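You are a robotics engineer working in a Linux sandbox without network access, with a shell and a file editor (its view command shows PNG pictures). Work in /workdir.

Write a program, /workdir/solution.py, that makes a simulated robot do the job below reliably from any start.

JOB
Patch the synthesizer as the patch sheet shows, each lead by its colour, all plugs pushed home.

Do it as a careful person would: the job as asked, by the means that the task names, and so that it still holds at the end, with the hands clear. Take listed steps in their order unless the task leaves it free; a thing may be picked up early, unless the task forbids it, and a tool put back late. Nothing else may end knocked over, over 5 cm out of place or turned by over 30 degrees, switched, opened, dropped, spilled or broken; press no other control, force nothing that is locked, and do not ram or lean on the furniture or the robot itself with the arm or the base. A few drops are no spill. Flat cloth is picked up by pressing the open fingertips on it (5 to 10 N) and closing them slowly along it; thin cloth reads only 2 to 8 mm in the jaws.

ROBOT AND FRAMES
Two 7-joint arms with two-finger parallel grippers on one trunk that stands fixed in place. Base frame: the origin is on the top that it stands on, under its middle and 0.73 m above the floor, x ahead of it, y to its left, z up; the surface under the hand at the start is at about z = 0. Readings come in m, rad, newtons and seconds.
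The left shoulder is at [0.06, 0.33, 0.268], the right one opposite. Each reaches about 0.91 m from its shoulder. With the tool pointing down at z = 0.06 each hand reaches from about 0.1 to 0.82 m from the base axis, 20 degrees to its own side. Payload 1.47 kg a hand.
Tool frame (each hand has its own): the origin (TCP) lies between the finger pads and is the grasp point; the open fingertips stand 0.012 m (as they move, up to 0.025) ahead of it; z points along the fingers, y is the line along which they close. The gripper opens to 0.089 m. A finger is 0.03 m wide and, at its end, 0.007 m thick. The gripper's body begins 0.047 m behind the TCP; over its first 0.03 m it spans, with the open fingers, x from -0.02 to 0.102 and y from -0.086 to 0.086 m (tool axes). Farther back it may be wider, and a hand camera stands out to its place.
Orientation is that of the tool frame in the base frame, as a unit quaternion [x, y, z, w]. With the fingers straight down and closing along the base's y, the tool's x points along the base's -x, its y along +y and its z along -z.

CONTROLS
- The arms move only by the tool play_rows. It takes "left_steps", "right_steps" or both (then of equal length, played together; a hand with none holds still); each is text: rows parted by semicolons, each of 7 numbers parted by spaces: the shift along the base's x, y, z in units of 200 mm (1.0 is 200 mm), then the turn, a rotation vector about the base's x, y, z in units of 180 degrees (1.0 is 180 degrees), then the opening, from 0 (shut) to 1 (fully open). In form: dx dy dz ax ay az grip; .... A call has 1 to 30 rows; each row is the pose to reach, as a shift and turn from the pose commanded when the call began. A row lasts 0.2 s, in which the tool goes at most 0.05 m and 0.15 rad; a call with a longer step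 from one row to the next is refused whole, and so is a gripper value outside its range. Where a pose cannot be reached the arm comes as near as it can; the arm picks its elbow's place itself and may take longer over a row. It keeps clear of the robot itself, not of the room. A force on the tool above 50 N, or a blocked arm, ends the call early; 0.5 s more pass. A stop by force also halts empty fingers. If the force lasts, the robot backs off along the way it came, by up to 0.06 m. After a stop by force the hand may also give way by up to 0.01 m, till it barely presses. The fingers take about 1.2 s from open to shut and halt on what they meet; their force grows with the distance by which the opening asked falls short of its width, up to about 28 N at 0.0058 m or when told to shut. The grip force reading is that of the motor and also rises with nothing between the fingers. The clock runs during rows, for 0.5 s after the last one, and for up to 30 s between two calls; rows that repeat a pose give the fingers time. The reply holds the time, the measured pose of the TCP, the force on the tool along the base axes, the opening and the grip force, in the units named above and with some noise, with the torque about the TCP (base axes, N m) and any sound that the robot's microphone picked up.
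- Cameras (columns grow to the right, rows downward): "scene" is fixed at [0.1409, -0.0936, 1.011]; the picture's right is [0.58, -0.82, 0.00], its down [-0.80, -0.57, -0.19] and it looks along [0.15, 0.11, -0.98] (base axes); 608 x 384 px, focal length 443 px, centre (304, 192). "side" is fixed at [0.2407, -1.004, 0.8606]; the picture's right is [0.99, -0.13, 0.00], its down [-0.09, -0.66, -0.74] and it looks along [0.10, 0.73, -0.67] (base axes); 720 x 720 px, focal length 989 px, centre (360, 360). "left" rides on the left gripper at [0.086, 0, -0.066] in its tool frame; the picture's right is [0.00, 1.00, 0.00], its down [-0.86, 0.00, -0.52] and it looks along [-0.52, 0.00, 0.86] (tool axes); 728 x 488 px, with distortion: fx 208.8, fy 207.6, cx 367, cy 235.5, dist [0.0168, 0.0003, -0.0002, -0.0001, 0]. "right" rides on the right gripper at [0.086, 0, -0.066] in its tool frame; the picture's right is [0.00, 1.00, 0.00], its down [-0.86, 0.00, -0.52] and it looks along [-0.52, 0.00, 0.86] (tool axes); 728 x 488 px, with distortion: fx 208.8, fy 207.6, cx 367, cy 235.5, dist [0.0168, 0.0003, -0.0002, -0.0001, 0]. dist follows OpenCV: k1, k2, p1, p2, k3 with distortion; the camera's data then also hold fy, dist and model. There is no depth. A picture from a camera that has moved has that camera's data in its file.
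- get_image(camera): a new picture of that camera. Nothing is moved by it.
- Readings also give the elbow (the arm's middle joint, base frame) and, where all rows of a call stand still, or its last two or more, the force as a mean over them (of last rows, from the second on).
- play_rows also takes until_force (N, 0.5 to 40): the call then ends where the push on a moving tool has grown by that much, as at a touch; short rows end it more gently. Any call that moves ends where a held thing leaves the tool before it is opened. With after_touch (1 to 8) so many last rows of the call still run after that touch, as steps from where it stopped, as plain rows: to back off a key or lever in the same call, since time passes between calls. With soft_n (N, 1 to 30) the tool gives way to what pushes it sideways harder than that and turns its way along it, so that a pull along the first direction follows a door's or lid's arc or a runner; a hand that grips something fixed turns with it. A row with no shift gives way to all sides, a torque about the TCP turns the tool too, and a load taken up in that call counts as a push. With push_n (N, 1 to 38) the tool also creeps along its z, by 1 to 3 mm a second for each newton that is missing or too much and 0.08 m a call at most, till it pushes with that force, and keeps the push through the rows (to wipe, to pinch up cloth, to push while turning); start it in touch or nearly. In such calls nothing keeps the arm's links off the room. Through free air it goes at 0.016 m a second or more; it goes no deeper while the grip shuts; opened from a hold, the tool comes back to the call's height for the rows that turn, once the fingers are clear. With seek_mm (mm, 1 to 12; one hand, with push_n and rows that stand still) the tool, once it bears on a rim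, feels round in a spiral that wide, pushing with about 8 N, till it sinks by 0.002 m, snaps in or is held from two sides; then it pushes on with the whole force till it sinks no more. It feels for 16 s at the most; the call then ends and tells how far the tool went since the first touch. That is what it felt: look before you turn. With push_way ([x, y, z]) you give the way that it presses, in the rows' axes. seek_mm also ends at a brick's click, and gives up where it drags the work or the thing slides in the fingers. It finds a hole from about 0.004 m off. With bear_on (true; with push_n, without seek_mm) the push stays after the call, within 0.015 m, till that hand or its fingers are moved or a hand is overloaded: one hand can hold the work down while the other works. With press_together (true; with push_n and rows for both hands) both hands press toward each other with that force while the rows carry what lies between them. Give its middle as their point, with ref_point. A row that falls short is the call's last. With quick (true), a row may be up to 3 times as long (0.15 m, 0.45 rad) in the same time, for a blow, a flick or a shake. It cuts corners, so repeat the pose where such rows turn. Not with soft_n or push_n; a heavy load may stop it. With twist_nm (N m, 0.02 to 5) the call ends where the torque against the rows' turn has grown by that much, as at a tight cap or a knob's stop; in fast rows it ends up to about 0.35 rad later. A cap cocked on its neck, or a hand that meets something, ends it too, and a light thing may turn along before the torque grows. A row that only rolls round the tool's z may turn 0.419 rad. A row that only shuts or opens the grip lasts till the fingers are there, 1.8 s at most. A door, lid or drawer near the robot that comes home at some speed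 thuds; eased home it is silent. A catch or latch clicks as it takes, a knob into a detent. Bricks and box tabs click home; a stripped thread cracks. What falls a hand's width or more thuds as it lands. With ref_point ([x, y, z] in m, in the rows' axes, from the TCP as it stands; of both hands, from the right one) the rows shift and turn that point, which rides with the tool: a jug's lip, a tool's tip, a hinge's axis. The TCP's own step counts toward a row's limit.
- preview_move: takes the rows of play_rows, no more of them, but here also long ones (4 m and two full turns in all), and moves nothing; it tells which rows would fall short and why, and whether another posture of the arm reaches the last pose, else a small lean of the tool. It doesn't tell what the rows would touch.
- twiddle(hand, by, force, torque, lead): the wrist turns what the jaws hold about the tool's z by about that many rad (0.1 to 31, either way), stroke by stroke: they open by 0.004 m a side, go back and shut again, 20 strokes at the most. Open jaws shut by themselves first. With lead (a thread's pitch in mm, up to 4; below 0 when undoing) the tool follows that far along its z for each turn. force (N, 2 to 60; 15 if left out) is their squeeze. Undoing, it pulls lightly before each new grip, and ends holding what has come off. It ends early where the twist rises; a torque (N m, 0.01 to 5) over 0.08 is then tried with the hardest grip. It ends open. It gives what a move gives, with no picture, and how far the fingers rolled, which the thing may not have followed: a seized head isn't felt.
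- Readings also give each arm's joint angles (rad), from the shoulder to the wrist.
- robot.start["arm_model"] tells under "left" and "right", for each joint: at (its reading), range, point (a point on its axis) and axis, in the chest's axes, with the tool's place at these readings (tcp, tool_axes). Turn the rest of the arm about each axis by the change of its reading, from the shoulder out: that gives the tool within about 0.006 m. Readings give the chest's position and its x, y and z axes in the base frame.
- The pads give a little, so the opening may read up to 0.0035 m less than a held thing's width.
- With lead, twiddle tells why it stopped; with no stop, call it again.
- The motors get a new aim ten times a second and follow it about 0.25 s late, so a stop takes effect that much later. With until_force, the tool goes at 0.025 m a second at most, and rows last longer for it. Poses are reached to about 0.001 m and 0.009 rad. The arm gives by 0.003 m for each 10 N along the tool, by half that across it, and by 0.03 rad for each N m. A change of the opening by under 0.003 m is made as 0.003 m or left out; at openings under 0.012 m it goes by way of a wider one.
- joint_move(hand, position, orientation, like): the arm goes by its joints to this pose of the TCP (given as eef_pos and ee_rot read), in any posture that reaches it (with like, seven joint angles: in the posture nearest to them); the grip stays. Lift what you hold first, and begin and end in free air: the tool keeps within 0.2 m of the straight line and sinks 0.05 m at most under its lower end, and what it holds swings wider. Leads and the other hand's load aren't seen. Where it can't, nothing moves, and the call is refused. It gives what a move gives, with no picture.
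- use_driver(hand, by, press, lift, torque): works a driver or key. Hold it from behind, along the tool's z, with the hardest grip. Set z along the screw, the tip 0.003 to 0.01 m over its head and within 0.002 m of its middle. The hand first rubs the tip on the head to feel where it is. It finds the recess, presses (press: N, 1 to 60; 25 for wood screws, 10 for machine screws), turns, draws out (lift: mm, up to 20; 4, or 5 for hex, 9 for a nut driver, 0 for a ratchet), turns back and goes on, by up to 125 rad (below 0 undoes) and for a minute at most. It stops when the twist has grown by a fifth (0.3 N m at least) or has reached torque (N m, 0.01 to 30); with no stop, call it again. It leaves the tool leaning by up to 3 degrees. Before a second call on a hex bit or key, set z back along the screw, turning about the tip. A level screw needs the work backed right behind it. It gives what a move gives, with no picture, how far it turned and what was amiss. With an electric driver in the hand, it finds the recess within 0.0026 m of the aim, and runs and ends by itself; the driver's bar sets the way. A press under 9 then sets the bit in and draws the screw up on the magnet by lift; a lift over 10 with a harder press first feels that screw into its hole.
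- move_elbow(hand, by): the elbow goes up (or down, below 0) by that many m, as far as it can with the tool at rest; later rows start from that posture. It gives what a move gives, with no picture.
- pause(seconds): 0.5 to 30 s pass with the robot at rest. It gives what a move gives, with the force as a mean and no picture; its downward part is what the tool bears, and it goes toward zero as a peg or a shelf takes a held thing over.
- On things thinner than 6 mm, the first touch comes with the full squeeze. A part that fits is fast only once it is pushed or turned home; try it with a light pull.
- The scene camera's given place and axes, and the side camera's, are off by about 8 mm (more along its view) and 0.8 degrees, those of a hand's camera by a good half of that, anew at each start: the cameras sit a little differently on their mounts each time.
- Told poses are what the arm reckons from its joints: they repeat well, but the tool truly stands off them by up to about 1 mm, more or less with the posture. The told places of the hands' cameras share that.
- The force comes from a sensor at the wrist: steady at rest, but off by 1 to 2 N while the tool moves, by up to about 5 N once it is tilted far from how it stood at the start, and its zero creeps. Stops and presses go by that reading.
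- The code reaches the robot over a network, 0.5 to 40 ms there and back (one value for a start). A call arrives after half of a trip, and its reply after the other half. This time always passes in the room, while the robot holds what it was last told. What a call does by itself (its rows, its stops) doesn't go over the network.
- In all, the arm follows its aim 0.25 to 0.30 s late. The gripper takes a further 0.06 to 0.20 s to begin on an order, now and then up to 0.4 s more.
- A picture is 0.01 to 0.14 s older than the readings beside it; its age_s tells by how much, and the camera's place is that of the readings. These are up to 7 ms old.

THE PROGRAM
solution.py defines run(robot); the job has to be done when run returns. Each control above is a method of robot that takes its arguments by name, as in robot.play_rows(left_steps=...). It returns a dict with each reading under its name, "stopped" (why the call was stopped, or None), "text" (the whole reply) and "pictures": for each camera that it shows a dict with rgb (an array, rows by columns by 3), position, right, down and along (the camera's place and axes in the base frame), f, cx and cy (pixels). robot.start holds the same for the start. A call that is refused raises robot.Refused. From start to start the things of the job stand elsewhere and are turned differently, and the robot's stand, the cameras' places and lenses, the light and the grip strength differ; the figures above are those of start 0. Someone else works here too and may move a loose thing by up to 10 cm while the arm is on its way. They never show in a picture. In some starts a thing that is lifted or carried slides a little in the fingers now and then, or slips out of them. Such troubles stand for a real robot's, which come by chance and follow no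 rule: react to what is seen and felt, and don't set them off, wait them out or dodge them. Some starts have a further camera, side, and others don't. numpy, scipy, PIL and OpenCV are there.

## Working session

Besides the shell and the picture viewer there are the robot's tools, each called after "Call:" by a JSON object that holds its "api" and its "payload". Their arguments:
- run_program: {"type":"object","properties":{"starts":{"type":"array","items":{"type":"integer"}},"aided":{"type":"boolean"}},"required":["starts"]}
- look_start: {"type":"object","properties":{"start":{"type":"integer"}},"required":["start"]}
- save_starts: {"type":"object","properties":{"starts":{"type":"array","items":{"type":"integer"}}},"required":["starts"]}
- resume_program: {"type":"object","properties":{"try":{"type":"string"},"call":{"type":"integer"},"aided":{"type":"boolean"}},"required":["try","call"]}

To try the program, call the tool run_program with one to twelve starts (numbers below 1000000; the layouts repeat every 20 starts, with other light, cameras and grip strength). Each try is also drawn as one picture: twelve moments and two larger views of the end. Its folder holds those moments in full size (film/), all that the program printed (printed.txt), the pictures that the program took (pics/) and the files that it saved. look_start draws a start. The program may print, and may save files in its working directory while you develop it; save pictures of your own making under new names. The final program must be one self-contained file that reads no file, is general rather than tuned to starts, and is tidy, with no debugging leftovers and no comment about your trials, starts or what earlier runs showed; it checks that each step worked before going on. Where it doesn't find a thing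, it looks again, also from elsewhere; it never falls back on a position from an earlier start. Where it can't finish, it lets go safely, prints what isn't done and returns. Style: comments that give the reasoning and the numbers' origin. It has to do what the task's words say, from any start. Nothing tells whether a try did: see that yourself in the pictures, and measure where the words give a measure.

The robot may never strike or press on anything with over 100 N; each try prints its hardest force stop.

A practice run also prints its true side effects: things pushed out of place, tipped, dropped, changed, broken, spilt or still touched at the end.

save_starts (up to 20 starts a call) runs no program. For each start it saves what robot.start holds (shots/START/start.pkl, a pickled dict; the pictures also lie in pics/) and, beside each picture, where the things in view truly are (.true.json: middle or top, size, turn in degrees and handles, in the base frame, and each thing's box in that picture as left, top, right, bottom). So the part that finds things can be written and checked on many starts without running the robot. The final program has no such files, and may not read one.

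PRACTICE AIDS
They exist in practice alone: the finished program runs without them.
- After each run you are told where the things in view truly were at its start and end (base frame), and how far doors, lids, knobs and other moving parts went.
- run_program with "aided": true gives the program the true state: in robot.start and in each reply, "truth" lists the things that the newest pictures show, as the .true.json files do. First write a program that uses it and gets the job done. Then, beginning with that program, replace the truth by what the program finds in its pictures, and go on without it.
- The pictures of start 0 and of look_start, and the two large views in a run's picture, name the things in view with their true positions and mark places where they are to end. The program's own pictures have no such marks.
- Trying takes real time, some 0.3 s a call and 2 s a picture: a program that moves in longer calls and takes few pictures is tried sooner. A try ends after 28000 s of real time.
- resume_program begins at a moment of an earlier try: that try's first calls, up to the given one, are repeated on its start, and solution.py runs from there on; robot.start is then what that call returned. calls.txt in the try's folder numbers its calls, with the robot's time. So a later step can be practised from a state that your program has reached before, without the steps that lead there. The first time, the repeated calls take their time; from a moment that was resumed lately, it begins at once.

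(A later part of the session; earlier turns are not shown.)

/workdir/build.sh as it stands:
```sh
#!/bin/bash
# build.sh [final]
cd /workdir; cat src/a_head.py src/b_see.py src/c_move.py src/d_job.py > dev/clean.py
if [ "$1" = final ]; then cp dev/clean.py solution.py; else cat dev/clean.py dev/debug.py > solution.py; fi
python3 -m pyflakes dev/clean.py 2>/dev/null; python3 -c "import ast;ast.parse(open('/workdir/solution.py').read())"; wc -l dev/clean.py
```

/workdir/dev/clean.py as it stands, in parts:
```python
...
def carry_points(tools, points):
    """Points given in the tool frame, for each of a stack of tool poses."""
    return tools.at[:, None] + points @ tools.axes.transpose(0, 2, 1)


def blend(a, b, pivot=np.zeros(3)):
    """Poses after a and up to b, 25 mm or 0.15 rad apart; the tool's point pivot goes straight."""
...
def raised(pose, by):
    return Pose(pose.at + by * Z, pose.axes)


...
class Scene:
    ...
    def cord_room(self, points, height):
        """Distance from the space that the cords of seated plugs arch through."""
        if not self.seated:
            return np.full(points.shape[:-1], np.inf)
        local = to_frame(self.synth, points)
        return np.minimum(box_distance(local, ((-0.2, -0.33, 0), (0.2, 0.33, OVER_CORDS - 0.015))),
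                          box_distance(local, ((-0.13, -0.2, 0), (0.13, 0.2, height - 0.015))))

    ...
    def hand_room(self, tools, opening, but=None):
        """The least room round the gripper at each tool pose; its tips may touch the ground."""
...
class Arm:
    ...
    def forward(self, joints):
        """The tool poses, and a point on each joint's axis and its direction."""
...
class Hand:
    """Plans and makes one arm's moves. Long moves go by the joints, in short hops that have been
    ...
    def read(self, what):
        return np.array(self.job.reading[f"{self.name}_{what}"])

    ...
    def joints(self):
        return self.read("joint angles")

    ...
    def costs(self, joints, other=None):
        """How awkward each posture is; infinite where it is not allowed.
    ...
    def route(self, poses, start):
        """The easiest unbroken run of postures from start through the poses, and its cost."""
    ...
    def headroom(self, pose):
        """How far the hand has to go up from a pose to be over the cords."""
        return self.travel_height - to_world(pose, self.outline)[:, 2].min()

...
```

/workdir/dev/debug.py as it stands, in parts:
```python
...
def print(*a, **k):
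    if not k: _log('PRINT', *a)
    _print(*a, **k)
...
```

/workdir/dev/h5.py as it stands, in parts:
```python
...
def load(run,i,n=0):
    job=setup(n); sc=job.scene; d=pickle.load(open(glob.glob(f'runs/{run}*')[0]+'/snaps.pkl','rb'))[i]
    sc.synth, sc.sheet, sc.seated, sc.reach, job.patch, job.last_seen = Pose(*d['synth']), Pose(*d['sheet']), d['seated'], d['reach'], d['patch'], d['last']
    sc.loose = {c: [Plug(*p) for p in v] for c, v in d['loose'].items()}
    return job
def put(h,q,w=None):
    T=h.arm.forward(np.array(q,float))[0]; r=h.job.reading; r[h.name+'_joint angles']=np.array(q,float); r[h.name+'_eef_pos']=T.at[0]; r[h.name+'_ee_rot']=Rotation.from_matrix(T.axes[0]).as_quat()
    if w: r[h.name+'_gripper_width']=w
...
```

```bash
cd /workdir && sed -n 330,690p src/d_job.py
```

```text
        """Views of a place from well apart, from the open side of it."""
        outward = unit((target - self.scene.synth.at) * (1, 1, 0) + 4 * 0.1 * Z)
        views = []
        for _ in range(count):
            def dislike(ways):
                return angle_between(ways, outward) / 40 + sum(
                    4 * shortfall(angle_between(ways, view.at - target), 40) for view in views)
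            views.append(hand.look_at(target, 0.27, dislike))
            self.follow_synth(views[-1])
        return views

    def survey(self):
        """Note where each lead's plugs lie."""
        for hand in self.hands:
            views = self.look_round(hand, to_world(self.scene.synth, (-0.09, hand.side * 0.26, 0.016)))
            for colour in self.patch:
                plugs = find_plugs(views, colour, self.scene.synth, self.may_be_loose)
                if len(plugs) > len(self.scene.loose.get(colour, ())):
                    self.scene.loose[colour] = plugs[:2]
                    self.last_seen[colour] = plugs[0].centre
            hand.park()

    def find_loose(self, colour):
        """Look for a lead's loose plugs where they last were, then all round the synthesizer."""
        scene = self.scene
        spots = [to_world(scene.synth, spot) for spot in
                 ((-0.05, 0.25, 0.016), (-0.05, -0.25, 0.016), (-0.16, 0, 0.016), (0, 0, 0.075),
                  (0.14, 0.15, 0.016), (0.14, -0.15, 0.016))]
        if colour in self.last_seen:
            first = self.last_seen[colour]
            spots = [first] + sorted(spots, key=lambda spot: np.linalg.norm(spot - first))
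        for spot in spots:
            hand = self.hand_for(spot)
            try:
                hand.other.park()
                views = self.look_round(hand, spot, 3)
            except Trouble as trouble:
                print(f"Looking for the {colour} lead: {trouble}.")
                continue
            for other in self.patch:
                missing = 2 - list(scene.seated.values()).count(other)
                near = [plug for plug in scene.loose.get(other, ())
                        if np.linalg.norm(plug.centre - spot) < 0.2]
                if missing and (near or other == colour):
                    plugs = find_plugs(views, other, scene.synth, self.may_be_loose)[:missing]
                    scene.loose[other] = [self.settled(plug) for plug in plugs]
                    if plugs:
                        self.last_seen[other] = plugs[0].centre
            if scene.loose.get(colour):
                return scene.loose[colour]
        raise Trouble(f"no loose {colour} plug is to be seen")

    def settled(self, plug):
        """A plug that is seen lying flat, within the error of seeing, is taken to do so."""
        height = self.scene.ground(plug.centre[None])[0] + BARREL_RADIUS
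        if abs(plug.centre[2] - height) < 0.002 and abs(plug.axis[2]) < 0.07:
            return Plug(np.append(plug.centre[:2], height), unit(plug.axis * (1, 1, 0)))
        return plug

    # ---- handling a plug

    def choose_grip(self, plugs, kinds):
        grips = [grip for plug in plugs for grip in find_grips(self.hand_for(plug.centre), plug, kinds)]
        return next((grip for grip in sorted(grips, key=lambda grip: grip.cost)[:12]
                     if plan_descent(grip) is not None), None)

    def choose_direct(self, plugs, jacks):
        """The best grip and jack for taking one of a lead's plugs straight there, or None."""
        scene, options = self.scene, []
        for plug in plugs:
            kinds = {}
            for grip in find_grips(self.hand_for(plug.centre), plug, LEANING):
                # Of the many like grips, try a few that differ in the wrist's turn or in their lean.
                kind = (grip.joints[6] > 0, round(grip.held.axis[0], 1))
                if kind not in kinds and len(kinds) < 3 and plan_descent(grip) is not None:
                    kinds[kind] = grip
            for grip, jack in itertools.product(kinds.values(), jacks):
                # The lead's other plug should be left in the open, not dragged toward the case.
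                drag = max(np.linalg.norm(other.centre - scene.jack(jack))
                           if other is not plug else 0 for other in plugs)
                options.append((grip.cost + 30 * max(drag - 0.3, 0)
                                + 60 * np.linalg.norm(plug.centre - scene.synth.at), grip, jack))
        least, best = np.inf, None
        for cost, grip, jack in sorted(options, key=lambda option: option[0]):
            if cost + 2 < least:  # hardly any carry costs less than 2
                cost += plan_carry(grip.hand, grip.tool, grip.joints, grip.held, jack, 0, grip.plug)[0]
                if cost < least:
                    least, best = cost, (grip, jack)
        return best

    def take(self, grip, colour):
        """Come down over a plug, make sure of it from close by, and close on it."""
        hand, scene, path = grip.hand, self.scene, plan_descent(grip)
        if abs(hand.width - grip.opening) > 0.003:
            hand.grip(grip.opening)
        hand.travel(path[0])
        hand.follow(path[1:])
        plug, tool = grip.plug, grip.tool
        seen, matches = fit_plug([hand.look()], colour, scene.synth, plug)
        if matches[0, 0] > 0.35 and (not is_plug(matches, 1) or angle_between(seen.axis, plug.axis) > 15
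                                     or np.linalg.norm(seen.centre - plug.centre) > 0.007):
            raise Trouble(f"the {colour} plug is not where it was")
        scene.failed_grips.append(grip.tool)
        hand.slide(raised(tool, 0.014))
        # Feel for the ground, which the fingertips are to clear by a millimetre.
        if hand.slide(raised(tool, -0.0035), 0.002, touch=3):
            hand.slide(raised(hand.pose, 0.0008))
        if hand.pose.at[2] - tool.at[2] > max(grip.depth - 0.002, 0.0015):
            raise Trouble("something lies under the fingers")
        on_pin = (to_world(tool, 0.02 * Z) - plug.centre) @ plug.axis > COLLAR + 0.005
        hand.close_on(plug, PIN_RADIUS if on_pin else BARREL_RADIUS)
        scene.failed_grips.pop()
        scene.loose[colour] = [other for other in scene.loose[colour] if other is not grip.plug]

    def draw_out(self, hand, colour):
        """Lay the held plug down 5 cm away, where it has the most room."""
        scene, plug = self.scene, in_world(hand.pose, hand.held)
        shifts = np.array([0.05 * turn(Z, bearing) @ X for bearing in range(0, 360, 15)])
        points = plug_points(plug, TAIL, COLLAR) + shifts[:, None] + 0.04 * Z
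        apart = np.linalg.norm(points[:, :, None] - scene.plug_obstacles(), axis=-1)
        room = box_distance(to_frame(scene.synth, points), CASE).min(axis=1)
        shift = shifts[np.minimum(room, apart.min(axis=(1, 2), initial=1)).argmax()]
        goal = Pose(hand.pose.at + shift, hand.pose.axes)
        self.last_seen[colour] = plug.centre + shift
        hand.slide(raised(hand.pose, 0.01))
        hand.glide(raised(goal, 0.01))
        hand.slide(raised(goal, -0.01), 0.002, touch=3)
        hand.grip(0.023)
        hand.rise()

    def tether(self, colour):
        return next((jack for jack, own in self.scene.seated.items() if own == colour), None)

    def regrip(self, hand, colour):
        """While the other hand holds the pin like a vice, swing the fingers in line with the plug."""
        vice, tether = hand.other, self.tether(colour)
        other_end = self.scene.jack(tether) + 0.05 * Z if tether else self.last_seen[colour]
        vice.grip(0.04)
        hand.rise()
        for holding, helping, choice in plan_meetings(hand, other_end):
            path = hand.way_to(holding)
            if path is not None:
                break
        else:
            raise Trouble("the hands find no place to meet")
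        hand.follow(path)
        path = vice.way_to(helping)
        if path is None:
            raise Trouble("the other hand cannot come to the plug")
        vice.follow(path)
        self.probe(colour)
        on_pin = compose(hand.pose, vice_poses(hand.held)[choice])
        vice.glide(backed(on_pin, 0.03))
        if vice.slide(on_pin, 0.005, touch=6):
            raise Trouble("something is in the other hand's way")
        vice.grip(0)
        if not 0.004 < vice.width < 0.017:
            raise Trouble("the other hand did not get the pin")
        plug = in_world(vice.pose, in_tool(vice.pose, in_world(hand.pose, hand.held)))
        along, pivot = compose(hand.pose, along_plug(in_tool(hand.pose, plug))), hand.held.centre
        hand.grip(0.026)
        vice.held, vice.span = in_tool(vice.pose, plug), vice.width
        hand.glide(along, pivot)
        hand.slide(along)
        hand.close_on(plug, BARREL_RADIUS)
        vice.grip(0.03)
        vice.glide(backed(vice.pose, 0.07))
        vice.park()

    def bring(self, hand, jack, floor):
        """Carry the held plug to the hover over a jack; gives the hand's yaw there."""
        for _ in range(3):
            _, path, yaw = plan_carry(hand, hand.pose, hand.joints, hand.held, jack, floor)
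            if path is None:
                break
            hand.follow(path)
            if not self.follow_synth(hand.look()):
                return yaw
            floor = 0
        raise Trouble("the arm cannot carry the plug to its jack")

    def insert(self, hand, colour, jack, floor):
        """Put the held plug into a jack. If the tip misses it, the plug is set anew in the grip."""
        scene = self.scene
        for seek in (6, 10, 12):
            yaw = self.bring(hand, jack, floor)
            hand.slide(upright(hand.held, scene.jack(jack) + 0.004 * Z, yaw), 0.004, touch=4)
            self.probe(colour)
            snapped = hand.press(22, 5, seek_mm=seek)
            self.probe(colour, True)
            hand.check(touch=True)
            if snapped or in_world(hand.pose, hand.held).centre[2] - TIP < PANEL_Z - 0.012:
                break
            print(f"The {colour} plug did not find its jack; it is gripped anew.")
            self.regrip(hand, colour)
            floor = OVER_CORDS
        else:
            raise Trouble("the plug does not find its jack")
        scene.seated[jack] = colour
        hand.grip(0.026)
        if not snapped:
            self.push_home(hand, jack, yaw)
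        self.leave(hand, colour)

    def probe(self, colour, look=False):
        pass

    def push_home(self, hand, jack, yaw):
        """Push a standing plug by its shoulder, with the fingers half closed on either side."""
        home = Pose(self.scene.jack(jack) + (COLLAR - SHOULDER + 0.025) * Z, turn(Z, yaw) @ DOWN)
        for force in (30, 38):
            hand.glide(raised(home, 0.022), 0.025 * Z)
            hand.slide(raised(home, 0.022))
            hand.grip(0.0105)
            snapped = hand.press(force, 20, soft_n=3)
            proud = hand.pose.at[2] - home.at[2]
            hand.grip(0.026)
            if snapped or abs(proud) < 0.003:
                return
        self.doubtful = True

    def leave(self, hand, colour):
        """Take the fingers off a seated plug and up, without pulling at a cord.

        A cord that runs round a finger catches on the pad's upper edge, so the hand first steps
        away from the side on which the cord passes. At a tug it steps some other way.
        """
        hand.hop(raised(hand.pose, 0.008), hand.joints)
        hand.grip(0.036)
        view, start = hand.look(), hand.pose
        fingers = [(0.0155, side * (0.023 + 0.2 * max(-0.01 - z, 0)), z)
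                   for side in (-1, 1) for z in np.arange(-0.06, 0.012, 0.001)]
        in_front = view.lookup(view.mask(colour), to_world(start, fingers)).max() > 0.5
        away = unit(start.axes[:, 0] * (1, 1, 0)) * (-1 if in_front else 1)
        for bearing in (0, 180, 60, -60, 120, -120, 0):
            step = 0.035 * turn(Z, bearing) @ away + 0.012 * Z
            if not hand.slide(Pose(start.at + step, start.axes), touch=3):
                # By this height a cord between two seated plugs has slipped off or is taut.
                if not hand.slide(raised(hand.pose, hand.headroom(hand.pose)), touch=3):
                    return
                hand.slide(Pose(start.at + step, start.axes), touch=6)
            print("A cord has caught on the hand.")
            hand.grip(0.06)
        self.doubtful = True

    def lay_down(self, hand, colour):
        """Put the held plug on the board beside the case, as near level as the grip allows."""
        scene, held, tether = self.scene, hand.held, self.tether(colour)
        tilt = np.degrees(np.arctan2(held.axis[0], held.axis[2]))
        lean = np.clip(np.copysign(90, tilt) - tilt, -50, 50)
        other_end = scene.jack(tether) if tether else self.last_seen[colour]
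        tools, costs = [], []
        for x, y, yaw in itertools.product((-0.1, -0.04), (-0.28, -0.23, 0.23, 0.28), range(0, 360, 30)):
            spot, axes = to_world(scene.synth, (x, y, BOARD_Z)), turn(Z, yaw) @ DOWN @ turn(Y, lean)
            low = ((hand.outline - held.centre) @ axes[2]).min()
            tools.append(Pose(spot + (0.02 - low) * Z - axes @ held.centre, axes))
            away = spot - other_end
            costs.append(40 * max(np.linalg.norm(away) - 0.28, 0) + angle_between(axes @ held.axis, away) / 60)
        costs += hand.best_postures(stack(tools))[1]
        costs += 10 * shortfall(scene.hand_room(stack(tools), 0.03), 0.025)
        for i in np.argsort(costs)[:min(12, np.isfinite(costs).sum())]:
            path, cost = carry_route(hand, hand.pose, hand.joints, tools[i], held, 0.13)
            if np.isfinite(cost):
                hand.follow(path)
                return

    def let_go(self, hand, colour):
        """After trouble: set down what is in the fingers, and take the hand up."""
        if hand.held is not None and hand.width > 0.003:
            hand.span = hand.width
            try:
                self.lay_down(hand, colour)
                hand.slide(raised(hand.pose, -min(hand.pose.at[2], 0.2)), touch=3)
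            except Trouble as trouble:
                print(f"Laying the {colour} plug down: {trouble}.")
        if hand.held is not None:
            self.last_seen[colour] = in_world(hand.pose, hand.held).centre * (1, 1, 0) + 0.016 * Z
        if hand.asked < 0.02:
            hand.grip(0.028)
        hand.rise()

    def plug_in(self, colour):
        """Put one of a lead's loose plugs into one of its empty jacks."""
        jacks = [jack for jack in self.patch[colour] if jack not in self.scene.seated]
        plugs = self.find_loose(colour)
        direct = self.choose_direct(plugs, jacks) if len(jacks) == 2 else None
        grip = direct[0] if direct else self.choose_grip(plugs, LEANING + STEEP)
        crowded = grip is None
        grip = grip or self.choose_grip(plugs, BY_PIN)
        if grip is None:
            raise Trouble("its plug lies where no grip has room")
        grip.hand.other.park()
        self.take(grip, colour)
        if direct:
            self.insert(grip.hand, colour, direct[1], 0)
        elif crowded:
            self.draw_out(grip.hand, colour)
        else:
            self.regrip(grip.hand, colour)
            jack = min(jacks, key=lambda jack: np.linalg.norm(self.scene.jack(jack) - grip.plug.centre))
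            self.insert(grip.hand, colour, jack, OVER_CORDS)

    def inspect(self):
        """Look whether each plug that was put in is still there, and home."""
        scene, views = self.scene, []
        middle = to_world(scene.synth, (-0.035, 0, HOME_Z))
        for hand in self.hands:
            hand.other.park()
            for bearing in (160, 110):
                way = turn(Z, hand.side * bearing) @ turn(Y, -40) @ X
                views.append(hand.look_at(middle + 0.04 * hand.side * Y, 0.3,
                                          lambda ways: angle_between(ways, way) / 20))
                self.follow_synth(views[-1])
        for jack, colour in list(scene.seated.items()):
            home = Plug(scene.jack(jack) + COLLAR * Z, -Z)
            plug, matches = fit_plug(views, colour, scene.synth, home)
            print("INSPECT", jack, colour, plug.centre - home.centre, matches.round(2).tolist())

    def missing(self, colour):
        return [jack for jack in self.patch[colour] if jack not in self.scene.seated]

    def patch_lead(self, colour):
        for _ in range(8):
            if not self.missing(colour):
                return
            try:
                self.plug_in(colour)
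            except Trouble as trouble:
                print(f"The {colour} lead: {trouble}.")
                for hand in self.hands:
                    self.let_go(hand, colour)

    def remoteness(self, colour):
        """How long a low way a lead's first plug needs; the back row counts as 0.1 m farther."""
        plug = self.last_seen.get(colour, self.scene.synth.at)
        return min(np.linalg.norm(self.scene.jack(jack) - plug) + 0.1 * (jack[0] == "OUT")
                   for jack in self.patch[colour])

    def do(self):
        self.find_synth()
        self.calibrate()
        self.find_patch()
        self.survey()
        self.patch_all()

    def patch_all(self):
        # The leads with the longest way go first, while no cords cross it.
        for colour in sorted(self.patch, key=self.remoteness, reverse=True):
            self.patch_lead(colour)
        self.inspect()
        for hand in self.hands:
            hand.park()


def run(robot):
    Job(robot).do()
```

```bash
cd /workdir && cat src/b_see.py
```

```text
# ---------------------------------------------------------------------------------- seeing

class Camera:
    """What has been learnt about a hand's camera."""

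    def __init__(self):
        self.mount = np.zeros(6)  # shift and turn (rad) from its told place, in its own axes
        self.gains = np.ones(3)   # white balance


class View:
    """A hand camera's picture, with the geometry that is needed to measure in it."""

    def __init__(self, picture, camera, grippers):
        """grippers: the pose and the opening of each hand, which may hide things."""
        self.picture, self.camera, self.grippers = picture, camera, grippers
        self.rgb = picture["rgb"].astype(np.float32)
        self.grey = self.rgb.mean(axis=2)
        self.height, self.width = self.grey.shape
        self.focal = np.array([picture["f"], picture["fy"]])
        self.middle = np.array([picture["cx"], picture["cy"]])
        self.masks = {}
        self.place(camera.mount)
        self.covered = self.gripper_mask()

    def place(self, mount):
        told = np.column_stack([self.picture[k] for k in ("right", "down", "along")])
        self.at = self.picture["position"] + told @ mount[:3]
        self.axes = told @ Rotation.from_rotvec(mount[3:]).as_matrix()

    def project(self, points):
        """Pixel and depth of each point."""
        local = to_frame(self, points)
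        depth = local[..., 2]
        x, y = (np.clip(local[..., i] / np.maximum(depth, 1e-3), -8, 8) for i in (0, 1))
        k1, k2, p1, p2, k3 = self.picture["dist"]
        r2 = x * x + y * y
        radial = 1 + r2 * (k1 + r2 * (k2 + r2 * k3))
        bent = np.stack([x * radial + 2 * p1 * x * y + p2 * (r2 + 2 * x * x),
                         y * radial + 2 * p2 * x * y + p1 * (r2 + 2 * y * y)], axis=-1)
        return self.middle + self.focal * bent, depth

    def rays(self, pixels):
        scaled = ((np.asarray(pixels) - self.middle) / self.focal).reshape(-1, 1, 2)
        flat = cv2.undistortPoints(scaled, np.eye(3), np.asarray(self.picture["dist"]))[:, 0]
        return unit(np.column_stack([flat, np.ones(len(flat))])) @ self.axes.T

    def lookup(self, image, points, outside=0):
        """The image's value at the pixel nearest to each point."""
        pixels, depth = self.project(points)
        u, v = np.moveaxis(np.rint(pixels).astype(int), -1, 0)
        inside = (depth > 0.02) & (u >= 0) & (u < self.width) & (v >= 0) & (v < self.height)
        values = image[np.where(inside, v, 0), np.where(inside, u, 0)]
        return np.where(inside if image.ndim == 2 else inside[..., None], values, outside)

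    def rectify(self, image, frame, xs, ys, z):
        """The image as it falls on a level plane: rows along the frame's x, columns along y."""
        grid = np.stack(np.broadcast_arrays(xs[:, None], ys[None], z), axis=-1)
        pixels = self.project(to_world(frame, grid))[0].astype(np.float32)
        return cv2.remap(image, pixels[..., 0], pixels[..., 1], cv2.INTER_LINEAR)

    def gripper_mask(self):
        mask = np.zeros(self.grey.shape, np.uint8)
        mask[390:] = 1  # the camera's own gripper body fills the last rows
        for pose, opening in self.grippers:
            for box in gripper_boxes(opening):
                pixels, depth = self.project(to_world(pose, box_corners(box)))
                if depth.min() > 0.03:
                    cv2.fillConvexPoly(mask, cv2.convexHull(np.rint(pixels).astype(np.int32)), 1)
        return cv2.dilate(mask, np.ones((5, 5), np.uint8)) > 0

    def shows(self, points):
        return ~self.lookup(self.covered, points, True)

    def mask(self, colour):
        """How much of each pixel has a lead's colour, from 0 to 1."""
        if colour not in self.masks:
            rgb = cv2.GaussianBlur(self.rgb * self.camera.gains.astype(np.float32), (0, 0), 0.6)
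            hue, saturation, value = cv2.split(cv2.cvtColor(rgb, cv2.COLOR_RGB2HSV))
            saturation *= value / (value + 6)  # grain alone gives dark pixels a colour
            for name, (own, tolerance, least) in COLOURS.items():
                off = np.abs((hue - own + 180) % 360 - 180)
                self.masks[name] = (np.clip((tolerance - off) / 6 + 0.5, 0, 1)
                                    * np.clip((saturation - least) / 0.2 + 0.5, 0, 1))
        return self.masks[colour]


def balance_white(view, synth):
    """The board is a neutral grey, and the median passes over what lies on it."""
    spots = np.array([(x, y, BOARD_Z) for x in np.arange(-0.145, 0.15, 0.005)
                      for y in np.arange(-0.35, 0.35, 0.005) if x < -0.125 or abs(y) > 0.24])
    spots = to_world(synth, spots)
    spots = spots[view.shows(spots)]
    if len(spots) < 100:
        raise Trouble("too little of the board is in view")
    grey = np.median(view.lookup(view.rgb, spots), axis=0)
    view.camera.gains = grey.mean() / grey


def ring_scores(image, step):
    """Normalised correlation of a rectified picture with a jack's ring."""
    reach = int(0.0115 / step)
    r = np.hypot(*np.mgrid[-reach:reach + 1, -reach:reach + 1]) * step
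    window = (r < 0.0115).astype(np.float32)
    window /= window.sum()
    ring = np.clip(np.minimum(r - RING[0], RING[1] - r) / 0.001 + 0.5, 0, 1)
    ring -= np.sum(ring * window)
    ring /= np.sqrt(np.sum(ring ** 2 * window))
    spread = cv2.filter2D(image ** 2, -1, window) - cv2.filter2D(image, -1, window) ** 2
    # The floor under the spread keeps the grain on a plain surface from scoring.
    return cv2.filter2D(image, -1, ring * window) / np.sqrt(np.maximum(spread, 0) + 9)


def find_panel(view, jacks):
    """Search the whole picture for these jacks' rings: the mean score, and the frame."""
    step = 0.0015
    xs, ys = np.arange(0.0, 0.7, step), np.arange(-0.5, 0.5, step)
    flat = view.rectify(view.grey, Pose(np.zeros(3), np.eye(3)), xs, ys, PANEL_Z)
    # The blur and widening allow for a camera that is not yet calibrated.
    scores = cv2.dilate(np.maximum(ring_scores(flat, step), 0), np.ones((3, 3), np.uint8))
    scores = cv2.GaussianBlur(scores, (0, 0), 0.7)
    best = (0.0, None)
    for yaw in np.arange(-45, 46, 1.5):
        axes = turn(Z, yaw)
        shifts = [np.rint((axes @ JACKS[jack])[:2] / step).astype(int) for jack in jacks]
        total = sum(np.roll(scores, -shift, axis=(0, 1)) for shift in shifts) / len(jacks)
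        i, j = np.unravel_index(total.argmax(), total.shape)
        if total[i, j] > best[0]:
            best = (total[i, j], Pose(np.array([xs[i], ys[j], 0.0]), axes))
    return best


def find_rings(view, synth, jacks, reach):
    """The pixels at the middle of those jacks' rings that show clearly near their places."""
    step, found = 0.0005, {}
    border = int(0.012 / step)
    span = np.arange(-reach - border * step, reach + border * step, step)
    for jack in jacks:
        x, y, z = JACKS[jack]
        rim = [(x + dx, y + dy, z) for dx in (-0.008, 0.008) for dy in (-0.008, 0.008)]
        if not view.shows(to_world(synth, rim)).all():
            continue
        scores = ring_scores(view.rectify(view.grey, synth, x + span, y + span, z), step)
        inner = scores[border:-border, border:-border]
        i, j = np.unravel_index(inner.argmax(), inner.shape)
        if inner[i, j] > 0.72 and 0 < i < len(inner) - 1 and 0 < j < len(inner) - 1:
            fine = [0.5 * (a - c) / (a - 2 * b + c)
                    for a, b, c in (inner[i - 1:i + 2, j], inner[i, j - 1:j + 2])]
            dx, dy = span[[i + border, j + border]] + step * np.array(fine)
            found[jack] = view.project(to_world(synth, (x + dx, y + dy, z)))[0]
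    return found


def fit_panel(sightings, synth, cameras=()):
    """Fit the synthesizer's frame, and these cameras' mounts, to (view, rings) pairs."""
    # The cameras sit about 4 mm and half a degree off their told places.
    expected = np.array([0.004] * 3 + [0.008] * 3)

    def apply(values):
        for camera, mount in zip(cameras, values[3:].reshape(-1, 6)):
            camera.mount = mount * expected
        for view, _ in sightings:
            if view.camera in cameras:
                view.place(view.camera.mount)
        return Pose(synth.at + 0.001 * np.array([*values[:2], 0]), turn(Z, values[2]) @ synth.axes)

    def misses(values):
        frame = apply(values)
        pixels = [view.project(to_world(frame, [JACKS[jack] for jack in rings]))[0]
                  - list(rings.values()) for view, rings in sightings if rings]
        return np.concatenate([np.concatenate(pixels).ravel() / 0.5, values[3:]])

    first = np.concatenate([np.zeros(3)] + [camera.mount / expected for camera in cameras])
    fit = least_squares(misses, first, loss="soft_l1")
    return apply(fit.x), 0.5 * np.median(np.abs(fit.fun))


def sheet_points(across, up):
    """Points on the paper in the sheet's frame, which lies at the middle of its lower edge."""
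    across, up = np.broadcast_arrays(across, up)
    lean = np.radians(SHEET_LEAN)
    return np.stack([up * np.cos(lean), across, up * np.sin(lean)], axis=-1)


def read_sheet(view, synth):
    """The sheet's frame and, for each colour, the two jacks that the sheet draws in it."""
    across = np.array([(2.5 - column) * SHEET_PITCH for _, column in JACKS])
    up = np.array([SHEET_ROWS[row] for row, _ in JACKS])
    rgb = view.rgb * view.camera.gains.astype(np.float32)
    darkest = cv2.GaussianBlur(rgb.min(axis=2), (0, 0), 1.2)
    ink = 1 - darkest / (cv2.dilate(darkest, np.ones((25, 25), np.uint8)) + 1)
    ink[view.covered] = 0

    def inked(places, axes, dy, dup):
        return view.lookup(ink, places[:, None] + sheet_points(across + dy, up + dup) @ axes.T)

    def search(middle, yaws, reach, step):
        """Every jack is drawn as a dot with bare paper beside it, below the header strip."""
        span = np.arange(-reach, reach + step / 2, step)
        places = middle + np.array(list(itertools.product(span, span, [0])))
        best = (-np.inf, None, None)
        for yaw in yaws:
            axes = turn(Z, yaw)
            dots = sum(inked(places, axes, dy, dup) for dy, dup in
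                       ((0.004, 0), (-0.004, 0), (0, 0.004), (0, -0.004))) / 4
            paper = sum(inked(places, axes, dy, dup) for dy, dup in
                        ((0.017, 0), (-0.017, 0), (0.006, -0.014), (-0.006, -0.014))) / 4
            header = inked(places, axes, 0.026, SHEET_HEADER - up)
            scores = np.minimum(dots - paper, 0.5).mean(axis=1) + 0.2 * header.mean(axis=1)
            if scores.max() > best[0]:
                best = (scores.max(), places[scores.argmax()], yaw)
        return best[1:]

    # The sheet stands somewhere behind the board.
    place, yaw = search(to_world(synth, 0.24 * X), range(-24, 25, 4), 0.16, 0.005)
    place, yaw = search(place, yaw + np.arange(-3, 4), 0.008, 0.001)
    sheet = Pose(place, turn(Z, yaw))

    disc = np.array([(dy, dup) for dy in np.linspace(-0.006, 0.006, 7)
                     for dup in np.linspace(-0.005, 0.005, 7)])
    spots = to_world(sheet, sheet_points(across[:, None] + disc[:, 0], up[:, None] + disc[:, 1]))
    if not view.shows(spots).all():
        raise Trouble("part of the sheet is hidden")
    patch = {}
    for colour in COLOURS:
        filled = view.lookup(view.mask(colour), spots).mean(axis=1)
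        patch[colour] = [jack for jack, share in zip(JACKS, filled) if share > 0.55]
        if sorted(row for row, _ in patch[colour]) != ["IN", "OUT"]:
            raise Trouble(f"the sheet's {colour} lead is not clear")
    return sheet, patch


def plug_outline(eye, rays, centres, axes):
    """For each plug and ray: how far the ray passes outside the plug's coloured part, and
    where along the plug it passes."""
    offsets = centres - eye
    cos = axes @ rays.T
    sin = np.sqrt(np.maximum(1 - cos ** 2, 1e-4))
    across = np.abs(np.cross(axes, offsets) @ rays.T) / sin
    along = (cos * (offsets @ rays.T) - np.sum(offsets * axes, axis=1)[:, None]) / sin ** 2

    def cylinder(start, end, radius):
        cap = np.sqrt(np.maximum(radius ** 2 - across ** 2, 0)) * np.abs(cos)
        return np.maximum(across - radius, np.maximum(start - along, along - end) * sin - cap)

    sleeve = np.interp(along, (TAIL, SHOULDER), (0.0028, 0.0043))
    coloured = np.minimum(cylinder(SHOULDER, -SHOULDER, BARREL_RADIUS),
                          cylinder(TAIL - 0.004, SHOULDER, sleeve))
    metal = np.minimum(cylinder(-SHOULDER, COLLAR, 0.006), cylinder(COLLAR, TIP, PIN_RADIUS))
    return np.where(cos < 0, np.maximum(coloured, -metal), coloured), along


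def behind_case(synth, eye, points):
    """Whether the synthesizer stands between the eye and each point."""
    start = to_frame(synth, eye)
    way = to_frame(synth, points) - start
    case = np.array(CASE) + [[-0.003, -0.003, 0], [0.003, 0.003, 0.005]]  # with cheeks and doubt
    ends = (case[:, None] - start) / np.where(way == 0, 1e-9, way)
    enter, leave = ends.min(axis=0).max(axis=-1), ends.max(axis=0).min(axis=-1)
    return (enter < leave) & (enter < 1) & (leave > 0)


class Evidence:
    """The pixels of one view round a point, to compare with the outline of a plug."""

    def __init__(self, view, colour, synth, centre):
        self.eye = view.at
        self.range = np.linalg.norm(centre - view.at)
        pixels = view.project(centre + box_corners(((-0.03,) * 3, (0.03,) * 3)))[0]
        low = np.maximum(pixels.min(axis=0).astype(int), 0)
        high = np.minimum(pixels.max(axis=0).astype(int), (view.width, view.height))
        stride = 2 if self.range < 0.14 else 1
        u, v = (a.ravel() for a in np.meshgrid(*map(np.arange, low, high, (stride, stride))))
        self.pixel = self.range / view.focal[0]
        self.rays = view.rays(np.column_stack([u, v])) if len(u) else np.zeros((0, 3))
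        self.seen = view.mask(colour)[v, u]
        # Where something else may be in front, the lack of colour tells nothing.
        others = sum(view.mask(other)[v, u] for other in COLOURS if other != colour)
        self.hidden = (view.covered[v, u] | (others > 0.3)
                       | behind_case(synth, view.at, view.at + self.rays * (self.range - 0.01)))
        self.keep(np.linalg.norm(np.cross(self.rays, centre - view.at), axis=1) < 0.038)

    def keep(self, chosen):
        self.rays, self.seen, self.hidden = self.rays[chosen], self.seen[chosen], self.hidden[chosen]

    def outline(self, plug):
        return (a[0] for a in plug_outline(self.eye, self.rays, plug.centre[None], plug.axis[None]))

    def misses(self, outside, blur):
        """The colour that the outline predicts, less the colour seen."""
        miss = 0.5 - 0.5 * np.tanh(outside / blur) - self.seen
        return np.where(self.hidden, np.minimum(miss, 0), miss)

    def match(self, plug):
        """The share of the plug in plain view, and how well the colour fills just that outline."""
        outside, along = self.outline(plug)
        inside = outside < -0.6 * self.pixel
        border = (outside > self.pixel) & (outside < self.pixel + 0.004) & (along > TAIL)
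        plain = inside & (~self.hidden | (self.seen > 0.5))
        if plain.sum() < 8 or not border.any():
            return 0.0, 0.0
        return plain.sum() / inside.sum(), self.seen[plain].mean() - self.seen[border].mean()


def fit_plug(views, colour, synth, plug):
    """Refine a plug's pose on its outline in the views. Gives the pose and each view's match."""
    first = plug
    # One view cannot tell depth, so there the plug keeps its height and its slope.
    stiffness = np.array([1, 1, 1 if len(views) > 1 else 400])
    for blur in (0.0022, 0.0):
        evidence = [Evidence(view, colour, synth, plug.centre) for view in views]
        for item in evidence:
            outside, along = item.outline(plug)
            item.keep((outside < 0.005 + 2 * blur) & (along > TAIL))
        base, sideways = plug, np.linalg.svd(plug.axis[None])[2][1:]

        def moved(values):
            return Plug(base.centre + 0.001 * values[:3],
                        unit(base.axis + 0.05 * values[3:5] @ sideways))

        def misses(values):
            trial = moved(values)
            # A threshold makes an outline a little too wide or narrow: one value for each view.
            parts = [item.misses(next(item.outline(trial)) + 0.5 * item.pixel * bias,
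                                 max(blur, item.pixel)) for item, bias in zip(evidence, values[5:])]
            return np.concatenate(parts + [0.3 * values[5:],
                                           25 * stiffness * (trial.centre - first.centre),
                                           0.7 * stiffness * (trial.axis - first.axis)])

        plug = moved(least_squares(misses, np.zeros(5 + len(views)), loss="soft_l1", f_scale=0.3,
                                   ftol=1e-4, max_nfev=25).x)
    return plug, np.array([Evidence(view, colour, synth, plug.centre).match(plug) for view in views])


def is_plug(matches, views_needed=2):
    """Whether enough views show the plug plainly, and none that could see it speaks against it."""
    plain = matches[matches[:, 0] > 0.35, 1]
    return len(plain) >= views_needed and plain.min() > 0.42 and plain.mean() > 0.58


def guess_plug(views, colour, synth, point):
    """The pose near a point whose outline best fills the colour, from all directions."""
    count = np.arange(160)
    z, spin = 1 - (count + 0.5) / 80, count * np.pi * (3 - np.sqrt(5))  # an even spiral
    ways = np.column_stack([np.sqrt(1 - z * z) * np.cos(spin), np.sqrt(1 - z * z) * np.sin(spin), z])
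    axes = np.tile(ways, (5, 1))
    centres = point + axes * np.repeat(np.linspace(-0.010, 0.010, 5), len(ways))[:, None]
    costs = np.zeros(len(axes))
    for view in views:
        item = Evidence(view, colour, synth, point)
        item.keep(slice(None, None, len(item.rays) // 700 + 1))
        if len(item.rays):
            outside = plug_outline(item.eye, item.rays, centres, axes)[0]
            costs += np.mean(item.misses(outside, 0.002) ** 2, axis=1)
    return Plug(centres[costs.argmin()], axes[costs.argmin()])


def find_plugs(views, colour, synth, wanted):
    """The plugs of a colour that two or more views agree on, at the places that wanted allows."""
    # A barrel is three times as thick as its cord: it lies where every view shows thick colour.
    thickness = []
    for view in views:
        solid = cv2.morphologyEx((view.mask(colour) > 0.5).astype(np.uint8), cv2.MORPH_CLOSE,
                                 np.ones((3, 3), np.uint8))
        thickness.append(cv2.distanceTransform(solid, cv2.DIST_L2, 5))
    candidates = []
    for view, thick in zip(views, thickness):
        smooth = cv2.GaussianBlur(thick, (0, 0), 1.5)
        v, u = np.nonzero((smooth == cv2.dilate(smooth, np.ones((11, 11), np.uint8))) & (thick > 2.5))
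        for ray in view.rays(np.column_stack([u, v])) if len(u) else ():
            points = view.at + ray * np.arange(0.08, 0.6, 0.002)[:, None]
            points = points[wanted(points)]
            radii = np.array([other.lookup(image, points) * other.project(points)[1] / other.focal[0]
                              for other, image in zip(views, thickness)])
            score = np.sort(np.where(radii < 0.013, np.minimum(radii, BARREL_RADIUS), 0), axis=0)
            if len(points) and score[-2].max() > 0.004:
                best = (score[-2] + 0.5 * score.sum(axis=0)).argmax()
                candidates.append((score[-2, best], points[best]))
    found, tried = [], []
    for _, point in sorted(candidates, key=lambda candidate: -candidate[0]):
        if len(tried) == 10 or any(np.linalg.norm(point - other) < 0.012 for other in tried):
            continue
        tried.append(point)
        plug, matches = fit_plug(views, colour, synth, guess_plug(views, colour, synth, point))
        if is_plug(matches) and wanted(plug.centre[None])[0]:
            found.append((np.sum(matches[:, 0] * matches[:, 1]), plug))
    plugs = []
    for _, plug in sorted(found, key=lambda entry: -entry[0]):
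        # Lines of sight to two different plugs also cross: a blob can serve only one plug.
        sights = [(view.at, view.at + unit(plug.centre - view.at)) for view in views]
        if not any(segment_distance(plug_points(other, SHOULDER, COLLAR), *sight).min() < 0.006
                   for other in plugs for sight in sights):
            plugs.append(plug)
    return plugs
```

```bash
cd /workdir && cat dev/debug.py; cat dev/t3.py; cat dev/rv.py; head -20 runs/014_start0/log.txt | cut -c1-250
```

```text
# ======== development wrapper (not part of the final program) ========
import time as _time, pickle as _pickle, traceback as _tb, os as _os
np.set_printoptions(precision=4, suppress=True, linewidth=220)
_LOG = open('log.txt', 'w'); _VIEWS = []; _T0 = _time.time(); _N = [0]
def _log(*a):
    print('[%4.0f]' % (_time.time() - _T0), *a, file=_LOG, flush=True)
_print = print
def print(*a, **k):
    if not k: _log('PRINT', *a)
    _print(*a, **k)
def _truth(job, colour=None):
    if 'truth' not in job.robot.start: return []
    r = job.robot.preview_move(left_steps='0 0 0 0 0 0 1')
    return [(t['name'][0], t['centre'], t['yaw'], t['tilt']) for t in r.get('truth', []) if 'plug' in t['name'] and (colour is None or colour in t['name'])]
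def _fmt(p): return 'c%s ax%s' % (p.centre + 0.0085 * p.axis, p.axis.round(3))
_call = Job.call
def _dcall(self, control, **a):
    try: _call(self, control, **a)
    except Trouble as t:
        _log('  REFUSED', control, a, t); raise
    r = self.reading; h = a.get('hand') or ('left' if 'left_steps' in a else 'right')
    extra = [l.replace('the force on the tool changed by as much as was asked; the commanded pose now l','TOUCH|').split('|')[0][:400] for l in r['text'].split('\n') if not l.startswith(('left_', 'right_', 'chest', 'clock')) and 'joints allow' not in l]
    dq = '' if 'like' not in a else 'dq%.2f' % np.abs(np.array(a['like']) - r[h + '_joint angles']).max()
    _N[0] += 1
    if 'heard' in r['text'] or (r['stopped'] and 'as was asked' not in r['stopped']): _log('  NOTE', 't%.0f' % r['clock'], extra)
    _log('   ', control[:5], h[0], '#%d' % _N[0], 't%.0f' % r['clock'], r[h + '_eef_pos'], 'q', np.round(r[h + '_joint angles'], 2), dq, 'F', r[h + '_wrist_force'], 'w', r[h + '_gripper_width'], a.get('until_force', ''), extra or '')
Job.call = _dcall
_view_of = Hand.view_of
def _dview(self, picture):
    v = _view_of(self, picture); v.index = len(_VIEWS)
    _VIEWS.append(dict(hand=self.name, picture={**picture, 'rgb': cv2.imencode('.jpg', picture['rgb'], [cv2.IMWRITE_JPEG_QUALITY, 97, cv2.IMWRITE_JPEG_SAMPLING_FACTOR, cv2.IMWRITE_JPEG_SAMPLING_FACTOR_444])[1]}, mount=self.camera.mount.copy(), gains=self.camera.gains.copy(),
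                       grippers=[(tuple(p), w) for p, w in v.grippers], synth=self.scene.synth and tuple(self.scene.synth), seated=dict(self.scene.seated)))
    _log('    view', v.index, self.name, v.at.round(3)); return v
Hand.view_of = _dview
def _wrap(owner, name, show=None, truth=False):
    f = getattr(owner, name) if owner else globals()[name]
    def g(*a, **k):
        t = _time.time()
        if owner: _log(name, *[x for x in a[1:] if isinstance(x, (str, bool)) or (isinstance(x, tuple) and isinstance(x[0], str))])
        try: r = f(*a, **k)
        except Trouble as e:
            _log('  <-', name, 'TROUBLE', e, _truth(a[0]) if truth else ''); raise
        if show: _log('  <-', name, '%.1fs' % (_time.time() - t), show(a, r))
        if truth: _log('     TRUTH', _truth(a[0], next((x for x in a[1:] if isinstance(x, str)), None)))
        return r
    setattr(owner, name, g) if owner else globals().__setitem__(name, g)
def _grip(g): return g and '%s %s open %.3f cost %.2f held %s %s q %s' % (g.hand.name, _fmt(g.plug), g.opening, g.cost, g.held.centre, g.held.axis.round(2), g.joints.round(2))
_SHOW = dict(
    calibrate=(lambda a, r: (a[0].scene.synth.at, a[0].scene.synth.axes[1, 0], [(h.camera.mount, h.camera.gains) for h in a[0].hands]), False),
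    find_patch=(lambda a, r: (a[0].scene.sheet.at, a[0].patch), False),
    survey=(lambda a, r: {c: [_fmt(p) for p in v] for c, v in a[0].scene.loose.items()}, False),
    find_loose=(lambda a, r: [_fmt(p) for p in r], True), take=(lambda a, r: _fmt(in_world(a[1].hand.pose, a[1].hand.held)), True),
    choose_direct=(lambda a, r: r and (_grip(r[0]), r[1]), False), choose_grip=(lambda a, r: _grip(r), False), draw_out=(None, True),
    regrip=(None, False), insert=(None, True), push_home=(None, False), plug_in=(None, False), let_go=(None, False), leave=(None, True), inspect=(None, False), lay_down=(None, False), bring=(lambda a, r: r, False))
def _probe(self, colour, look=False):
    for h in self.hands:
        if h.held is not None:
            if look: h.look()
            _log('  probe', _fmt(in_world(h.pose, h.held)), _truth(self, colour)); return
    _log('  probe', _truth(self, colour))
Job.probe = _probe
for _n, (_s, _t) in _SHOW.items():
    if hasattr(Job, _n): _wrap(Job, _n, _s, _t)
_fs = Job.follow_synth
def _dfs(self, view, *a):
    b = self.scene.synth; r = _fs(self, view, *a)
    if r: _log('  SYNTH MOVED', view.index, self.scene.synth.at - b.at, self.scene.synth.axes[1, 0] - b.axes[1, 0])
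    return r
Job.follow_synth = _dfs
_wrap(None, 'fit_plug', lambda a, r: ([v.index for v in a[0]], a[1], _fmt(r[0]), r[1].round(2).tolist()))
_plug_in = Job.plug_in; _SNAP = []
def _snap(self, colour):
    sc = self.scene
    _SNAP.append(dict(clock=self.reading['clock'], synth=tuple(sc.synth), sheet=tuple(sc.sheet), seated=dict(sc.seated), loose={c: [tuple(p) for p in v] for c, v in sc.loose.items()}, reach=dict(sc.reach),
                      patch=self.patch, last=dict(self.last_seen), cams=[(h.camera.mount, h.camera.gains) for h in self.hands]))
    _pickle.dump(_SNAP, open('snaps.pkl', 'wb')); _log('SNAP', len(_SNAP) - 1, 'clock', self.reading['clock'])
    return _plug_in(self, colour)
Job.plug_in = _snap
_RESUME = None
def _resumed(robot):
    job = Job(robot); d = _pickle.loads(_RESUME); sc = job.scene
    sc.synth, sc.sheet, sc.seated, sc.reach, job.patch, job.last_seen = Pose(*d['synth']), Pose(*d['sheet']), d['seated'], d['reach'], d['patch'], d['last']
    sc.loose = {c: [Plug(*p) for p in v] for c, v in d['loose'].items()}
    for h, (m, g) in zip(job.hands, d['cams']): h.camera.mount, h.camera.gains = m, g
    job.patch_all()
_run = run
def run(robot):
    try: (_resumed if robot.start['clock'] > 1 else _run)(robot)
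    except Exception:
        _log(_tb.format_exc()); _print(_tb.format_exc()[-700:])
    finally:
        _pickle.dump(_VIEWS, open('views.pkl', 'wb')); _log('END')
import pickle,json,time,sys
exec(open('dev/clean.py').read())
np.set_printoptions(precision=3,suppress=True,linewidth=200)
class Fake:
    class Refused(Exception): pass
    def __init__(s,n): s.start=pickle.load(open(f'shots/{n}/start.pkl','rb'))
def setup(n):
    job=Job(Fake(n)); T=json.load(open(f'shots/{n}/pics/000_scene.true.json'))['things']; d={t['name']:t for t in T}
    sy=d['desktop synthesizer']; sc=job.scene
    sc.synth=Pose(np.array(sy['centre'][:2]+[0]),turn(Z,sy['yaw']+90)); sh=d['patch sheet']; sc.sheet=Pose(np.array([sh['centre'][0]-0.095,sh['centre'][1],0]),np.eye(3))
    for side in(1,): sc.reach[side]=max(0.465,side*sc.synth.at[1]+0.455)
    for c,ys in dict(green=(.332,.288),blue=(.237,.193),yellow=(-.193,-.237),red=(-.288,-.332)).items():
        sc.loose[c]=[Plug(to_world(sc.synth,(-0.0875,y,0.0165)),sc.synth.axes@-X) for y in ys]
    job.reading=dict(job.reading)
    for h in job.hands: job.reading[h.name+'_joint angles']=Hand.PARKED; job.reading[h.name+'_gripper_width']=0.03
    return job
def gs(g): return g and 'y%.3f open %.3f cost %.2f held %s %s q %s z %s'%(g.plug.centre[1],g.opening,g.cost,g.held.centre,g.held.axis,g.joints.round(2),g.tool.axes[:,2])
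if __name__=='__main__':
  for n in map(int,sys.argv[1:]):
    job=setup(n); sc=job.scene; print('start',n,sc.synth.at,job.left.arm.forward(Hand.PARKED)[0],job.left.costs(Hand.PARKED[None]))
    for c,jack in (('blue',('OUT',0)),('yellow',('IN',5)),('red',('OUT',3)),('green',('IN',3))):
        for p in sc.loose[c]:
            t=time.time(); h=job.hand_for(p.centre); g=plan_final_grip(h,p,jack); print(c,'%.1fs'%(time.time()-t),gs(g))
            if g: print('     ',[(a,round(b,2)) for a,b in np.array(find_headings(h,g.held,jack)[:5]).tolist()])
        if c in('blue','yellow'):
            sc.loose[c]=[min(sc.loose[c],key=lambda p:abs(p.centre[1]-sc.synth.at[1]))]; sc.seated[jack]=c
            t=time.time(); r=job.plan_shift(sc.loose[c],c,jack); print('  shift %.1fs'%(time.time()-t),r and (gs(r[0]),to_frame(sc.synth,r[1].centre),r[1].axis)); sc.loose[c]=[]
import pickle,json,time,sys,glob,os
exec(open('/workdir/dev/clean.py').read())
np.set_printoptions(precision=4,suppress=True,linewidth=200)
class Run:
    def __init__(s,name):
        s.dir=glob.glob(f'/workdir/runs/{name}*')[0]; s.V=pickle.load(open(s.dir+'/views.pkl','rb'))
    def view(s,i):
        d=s.V[i]; cam=Camera(); cam.mount=d['mount']; cam.gains=d['gains']
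        pic={**d['picture'],'rgb':cv2.imdecode(d['picture']['rgb'],1)}
        v=View(pic,cam,[(Pose(*p),w) for p,w in d['grippers']]); v.synth=d['synth'] and Pose(*d['synth']); v.seated=d['seated']; v.index=i; v.hand=d['hand']; return v
def crop(v,centre,half=0.06,size=480,plugs=(),colour=None,gain=1.4,cover=False):
    uv,d=v.project(centre); r=half*208/d; k=size/(2*r)
    u,w=np.meshgrid(uv[0]+(np.arange(size)-size/2)/k,uv[1]+(np.arange(size)-size/2)/k); u=u.astype(np.float32); w=w.astype(np.float32)
    src=v.rgb*gain if colour is None else np.dstack([v.mask(colour)*255]*2+[v.covered*120.]).astype(np.float32)
    im=np.clip(cv2.remap(src,u,w,cv2.INTER_CUBIC),0,255).astype(np.uint8)
    rays=v.rays(np.c_[u.ravel(),w.ravel()].astype(float))
    for p,c in zip(plugs,((255,0,255),(0,255,255),(255,255,255))):
        o=plug_outline(v.at,rays,p.centre[None],p.axis[None])[0].reshape(size,size)
        cs,_=cv2.findContours((o<0).astype(np.uint8),cv2.RETR_LIST,cv2.CHAIN_APPROX_NONE); cv2.drawContours(im,cs,-1,c,1)
        t=(v.project(p.centre+TIP*p.axis)[0]-uv)*k+size/2; cv2.circle(im,tuple(int(a) for a in t),3,c,1)
    return im
def show(ims,n=3,name='z'):
    ims=list(ims)
    while len(ims)%n: ims.append(ims[0]*0)
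    cv2.imwrite(f'/workdir/mine/{name}.png',np.vstack([np.hstack(ims[i:i+n]) for i in range(0,len(ims),n)])[...,::-1])
def full(r,idx,n=2,gain=1.2,name='z',scale=1):
    ims=[]
    for i in idx:
        im=np.clip(r.view(i).rgb*gain,0,255).astype(np.uint8)
        if scale!=1: im=cv2.resize(im,None,fx=scale,fy=scale,interpolation=cv2.INTER_AREA)
        cv2.putText(im,str(i),(5,20),0,0.6,(255,255,0),2); ims.append(im)
    show(ims,n,name)
[ 263] SNAP 0 clock 434.9
[ 263] plug_in blue
[ 263] find_loose blue
[ 263]     play_ l #1 t436 [0.2567, 0.0012, 0.3153] q [ 1.27 -0.49  0.15  2.44 -0.8   1.18 -1.4 ]  F [1.1, -0.8, -1.2] w 0.0359 15 
[ 268] PRINT Looking for the blue lead: the left hand finds no place to look from.
[ 274] PRINT Looking for the blue lead: the left hand finds no place to look from.
[ 274] PRINT Looking for the blue lead: the left arm has no clear way back.
[ 274] PRINT Looking for the blue lead: the left arm has no clear way back.
[ 279] PRINT Looking for the blue lead: the left hand finds no place to look from.
[ 279] PRINT Looking for the blue lead: the left arm has no clear way back.
[ 279] PRINT Looking for the blue lead: the left arm has no clear way back.
[ 283]   <- find_loose TROUBLE no loose blue plug is to be seen [('y', [0.274, -0.216, 0.017], -90.0, 90), ('y', [0.274, -0.26, 0.017], -90.0, 90), ('g', [0.365, -0.148, 0.076], 75.0, 0), ('g', [0.309, -0.048, 0.076], -106.0, 0), ('r', [0.365, -0.048
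[ 283]   <- plug_in TROUBLE no loose blue plug is to be seen 
[ 283] PRINT The blue lead: no loose blue plug is to be seen.
[ 283] let_go blue
[ 283] let_go blue
[ 283] SNAP 1 clock 436.2
[ 283] plug_in blue
[ 283] find_loose blue
[ 288] PRINT Looking for the blue lead: the left hand finds no place to look from.
```

```bash
cd /workdir && ./build.sh && cat > dev/h6.py <<'E'
exec(open('dev/h5.py').read().split("if __name__=='__main__':\n    job=load")[0])
job=load('014',0); h=job.left; sc=job.scene
put(job.right,Hand.PARKED); put(h,[1.27,-0.49,0.15,2.44,-0.8,1.18,-1.4],0.036)
print(h.pose, h.headroom(h.pose), h.costs(h.joints[None]))
path = np.linspace(h.joints, Hand.PARKED, 14)
tools = h.arm.forward(path)[0]
print(tools.at)
print(sc.cord_room(carry_points(tools, h.outline), h.travel_height).min(axis=1))
print(h.costs(path)); print(sc.hand_room(tools,h.opening))
path, cost = h.route(blend(h.pose, raised(h.pose, 0.05)), h.joints); print(path,cost)
E
python3 dev/h6.py
```

```text
1674 dev/clean.py
Pose(at=array([0.258, 0.002, 0.315]), axes=array([[-0.691, -0.017,  0.722],
       [-0.014,  1.   ,  0.01 ],
       [-0.722, -0.004, -0.692]])) 0.0009439331856292976 [inf]
[[0.258 0.002 0.315]
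 [0.283 0.007 0.323]
 [0.309 0.015 0.334]
 [0.337 0.024 0.346]
 [0.365 0.037 0.361]
 [0.394 0.053 0.378]
 [0.423 0.072 0.396]
 [0.451 0.096 0.417]
 [0.478 0.125 0.439]
 [0.503 0.158 0.463]
 [0.524 0.195 0.489]
 [0.541 0.237 0.516]
 [0.554 0.282 0.544]
 [0.56  0.33  0.573]]
[0.017 0.024 0.033 0.045 0.058 0.074 0.092 0.111 0.133 0.156 0.184 0.221 0.257 0.288]
[  inf   inf   inf   inf   inf   inf   inf   inf   inf   inf   inf 1.482 0.304 0.   ]
[0.17  0.174 0.183 0.198 0.216 0.237 0.262 0.28  0.274 0.274 0.281 0.297 0.324 0.363]
[[nan nan nan nan nan nan nan]
 [nan nan nan nan nan nan nan]] inf
```

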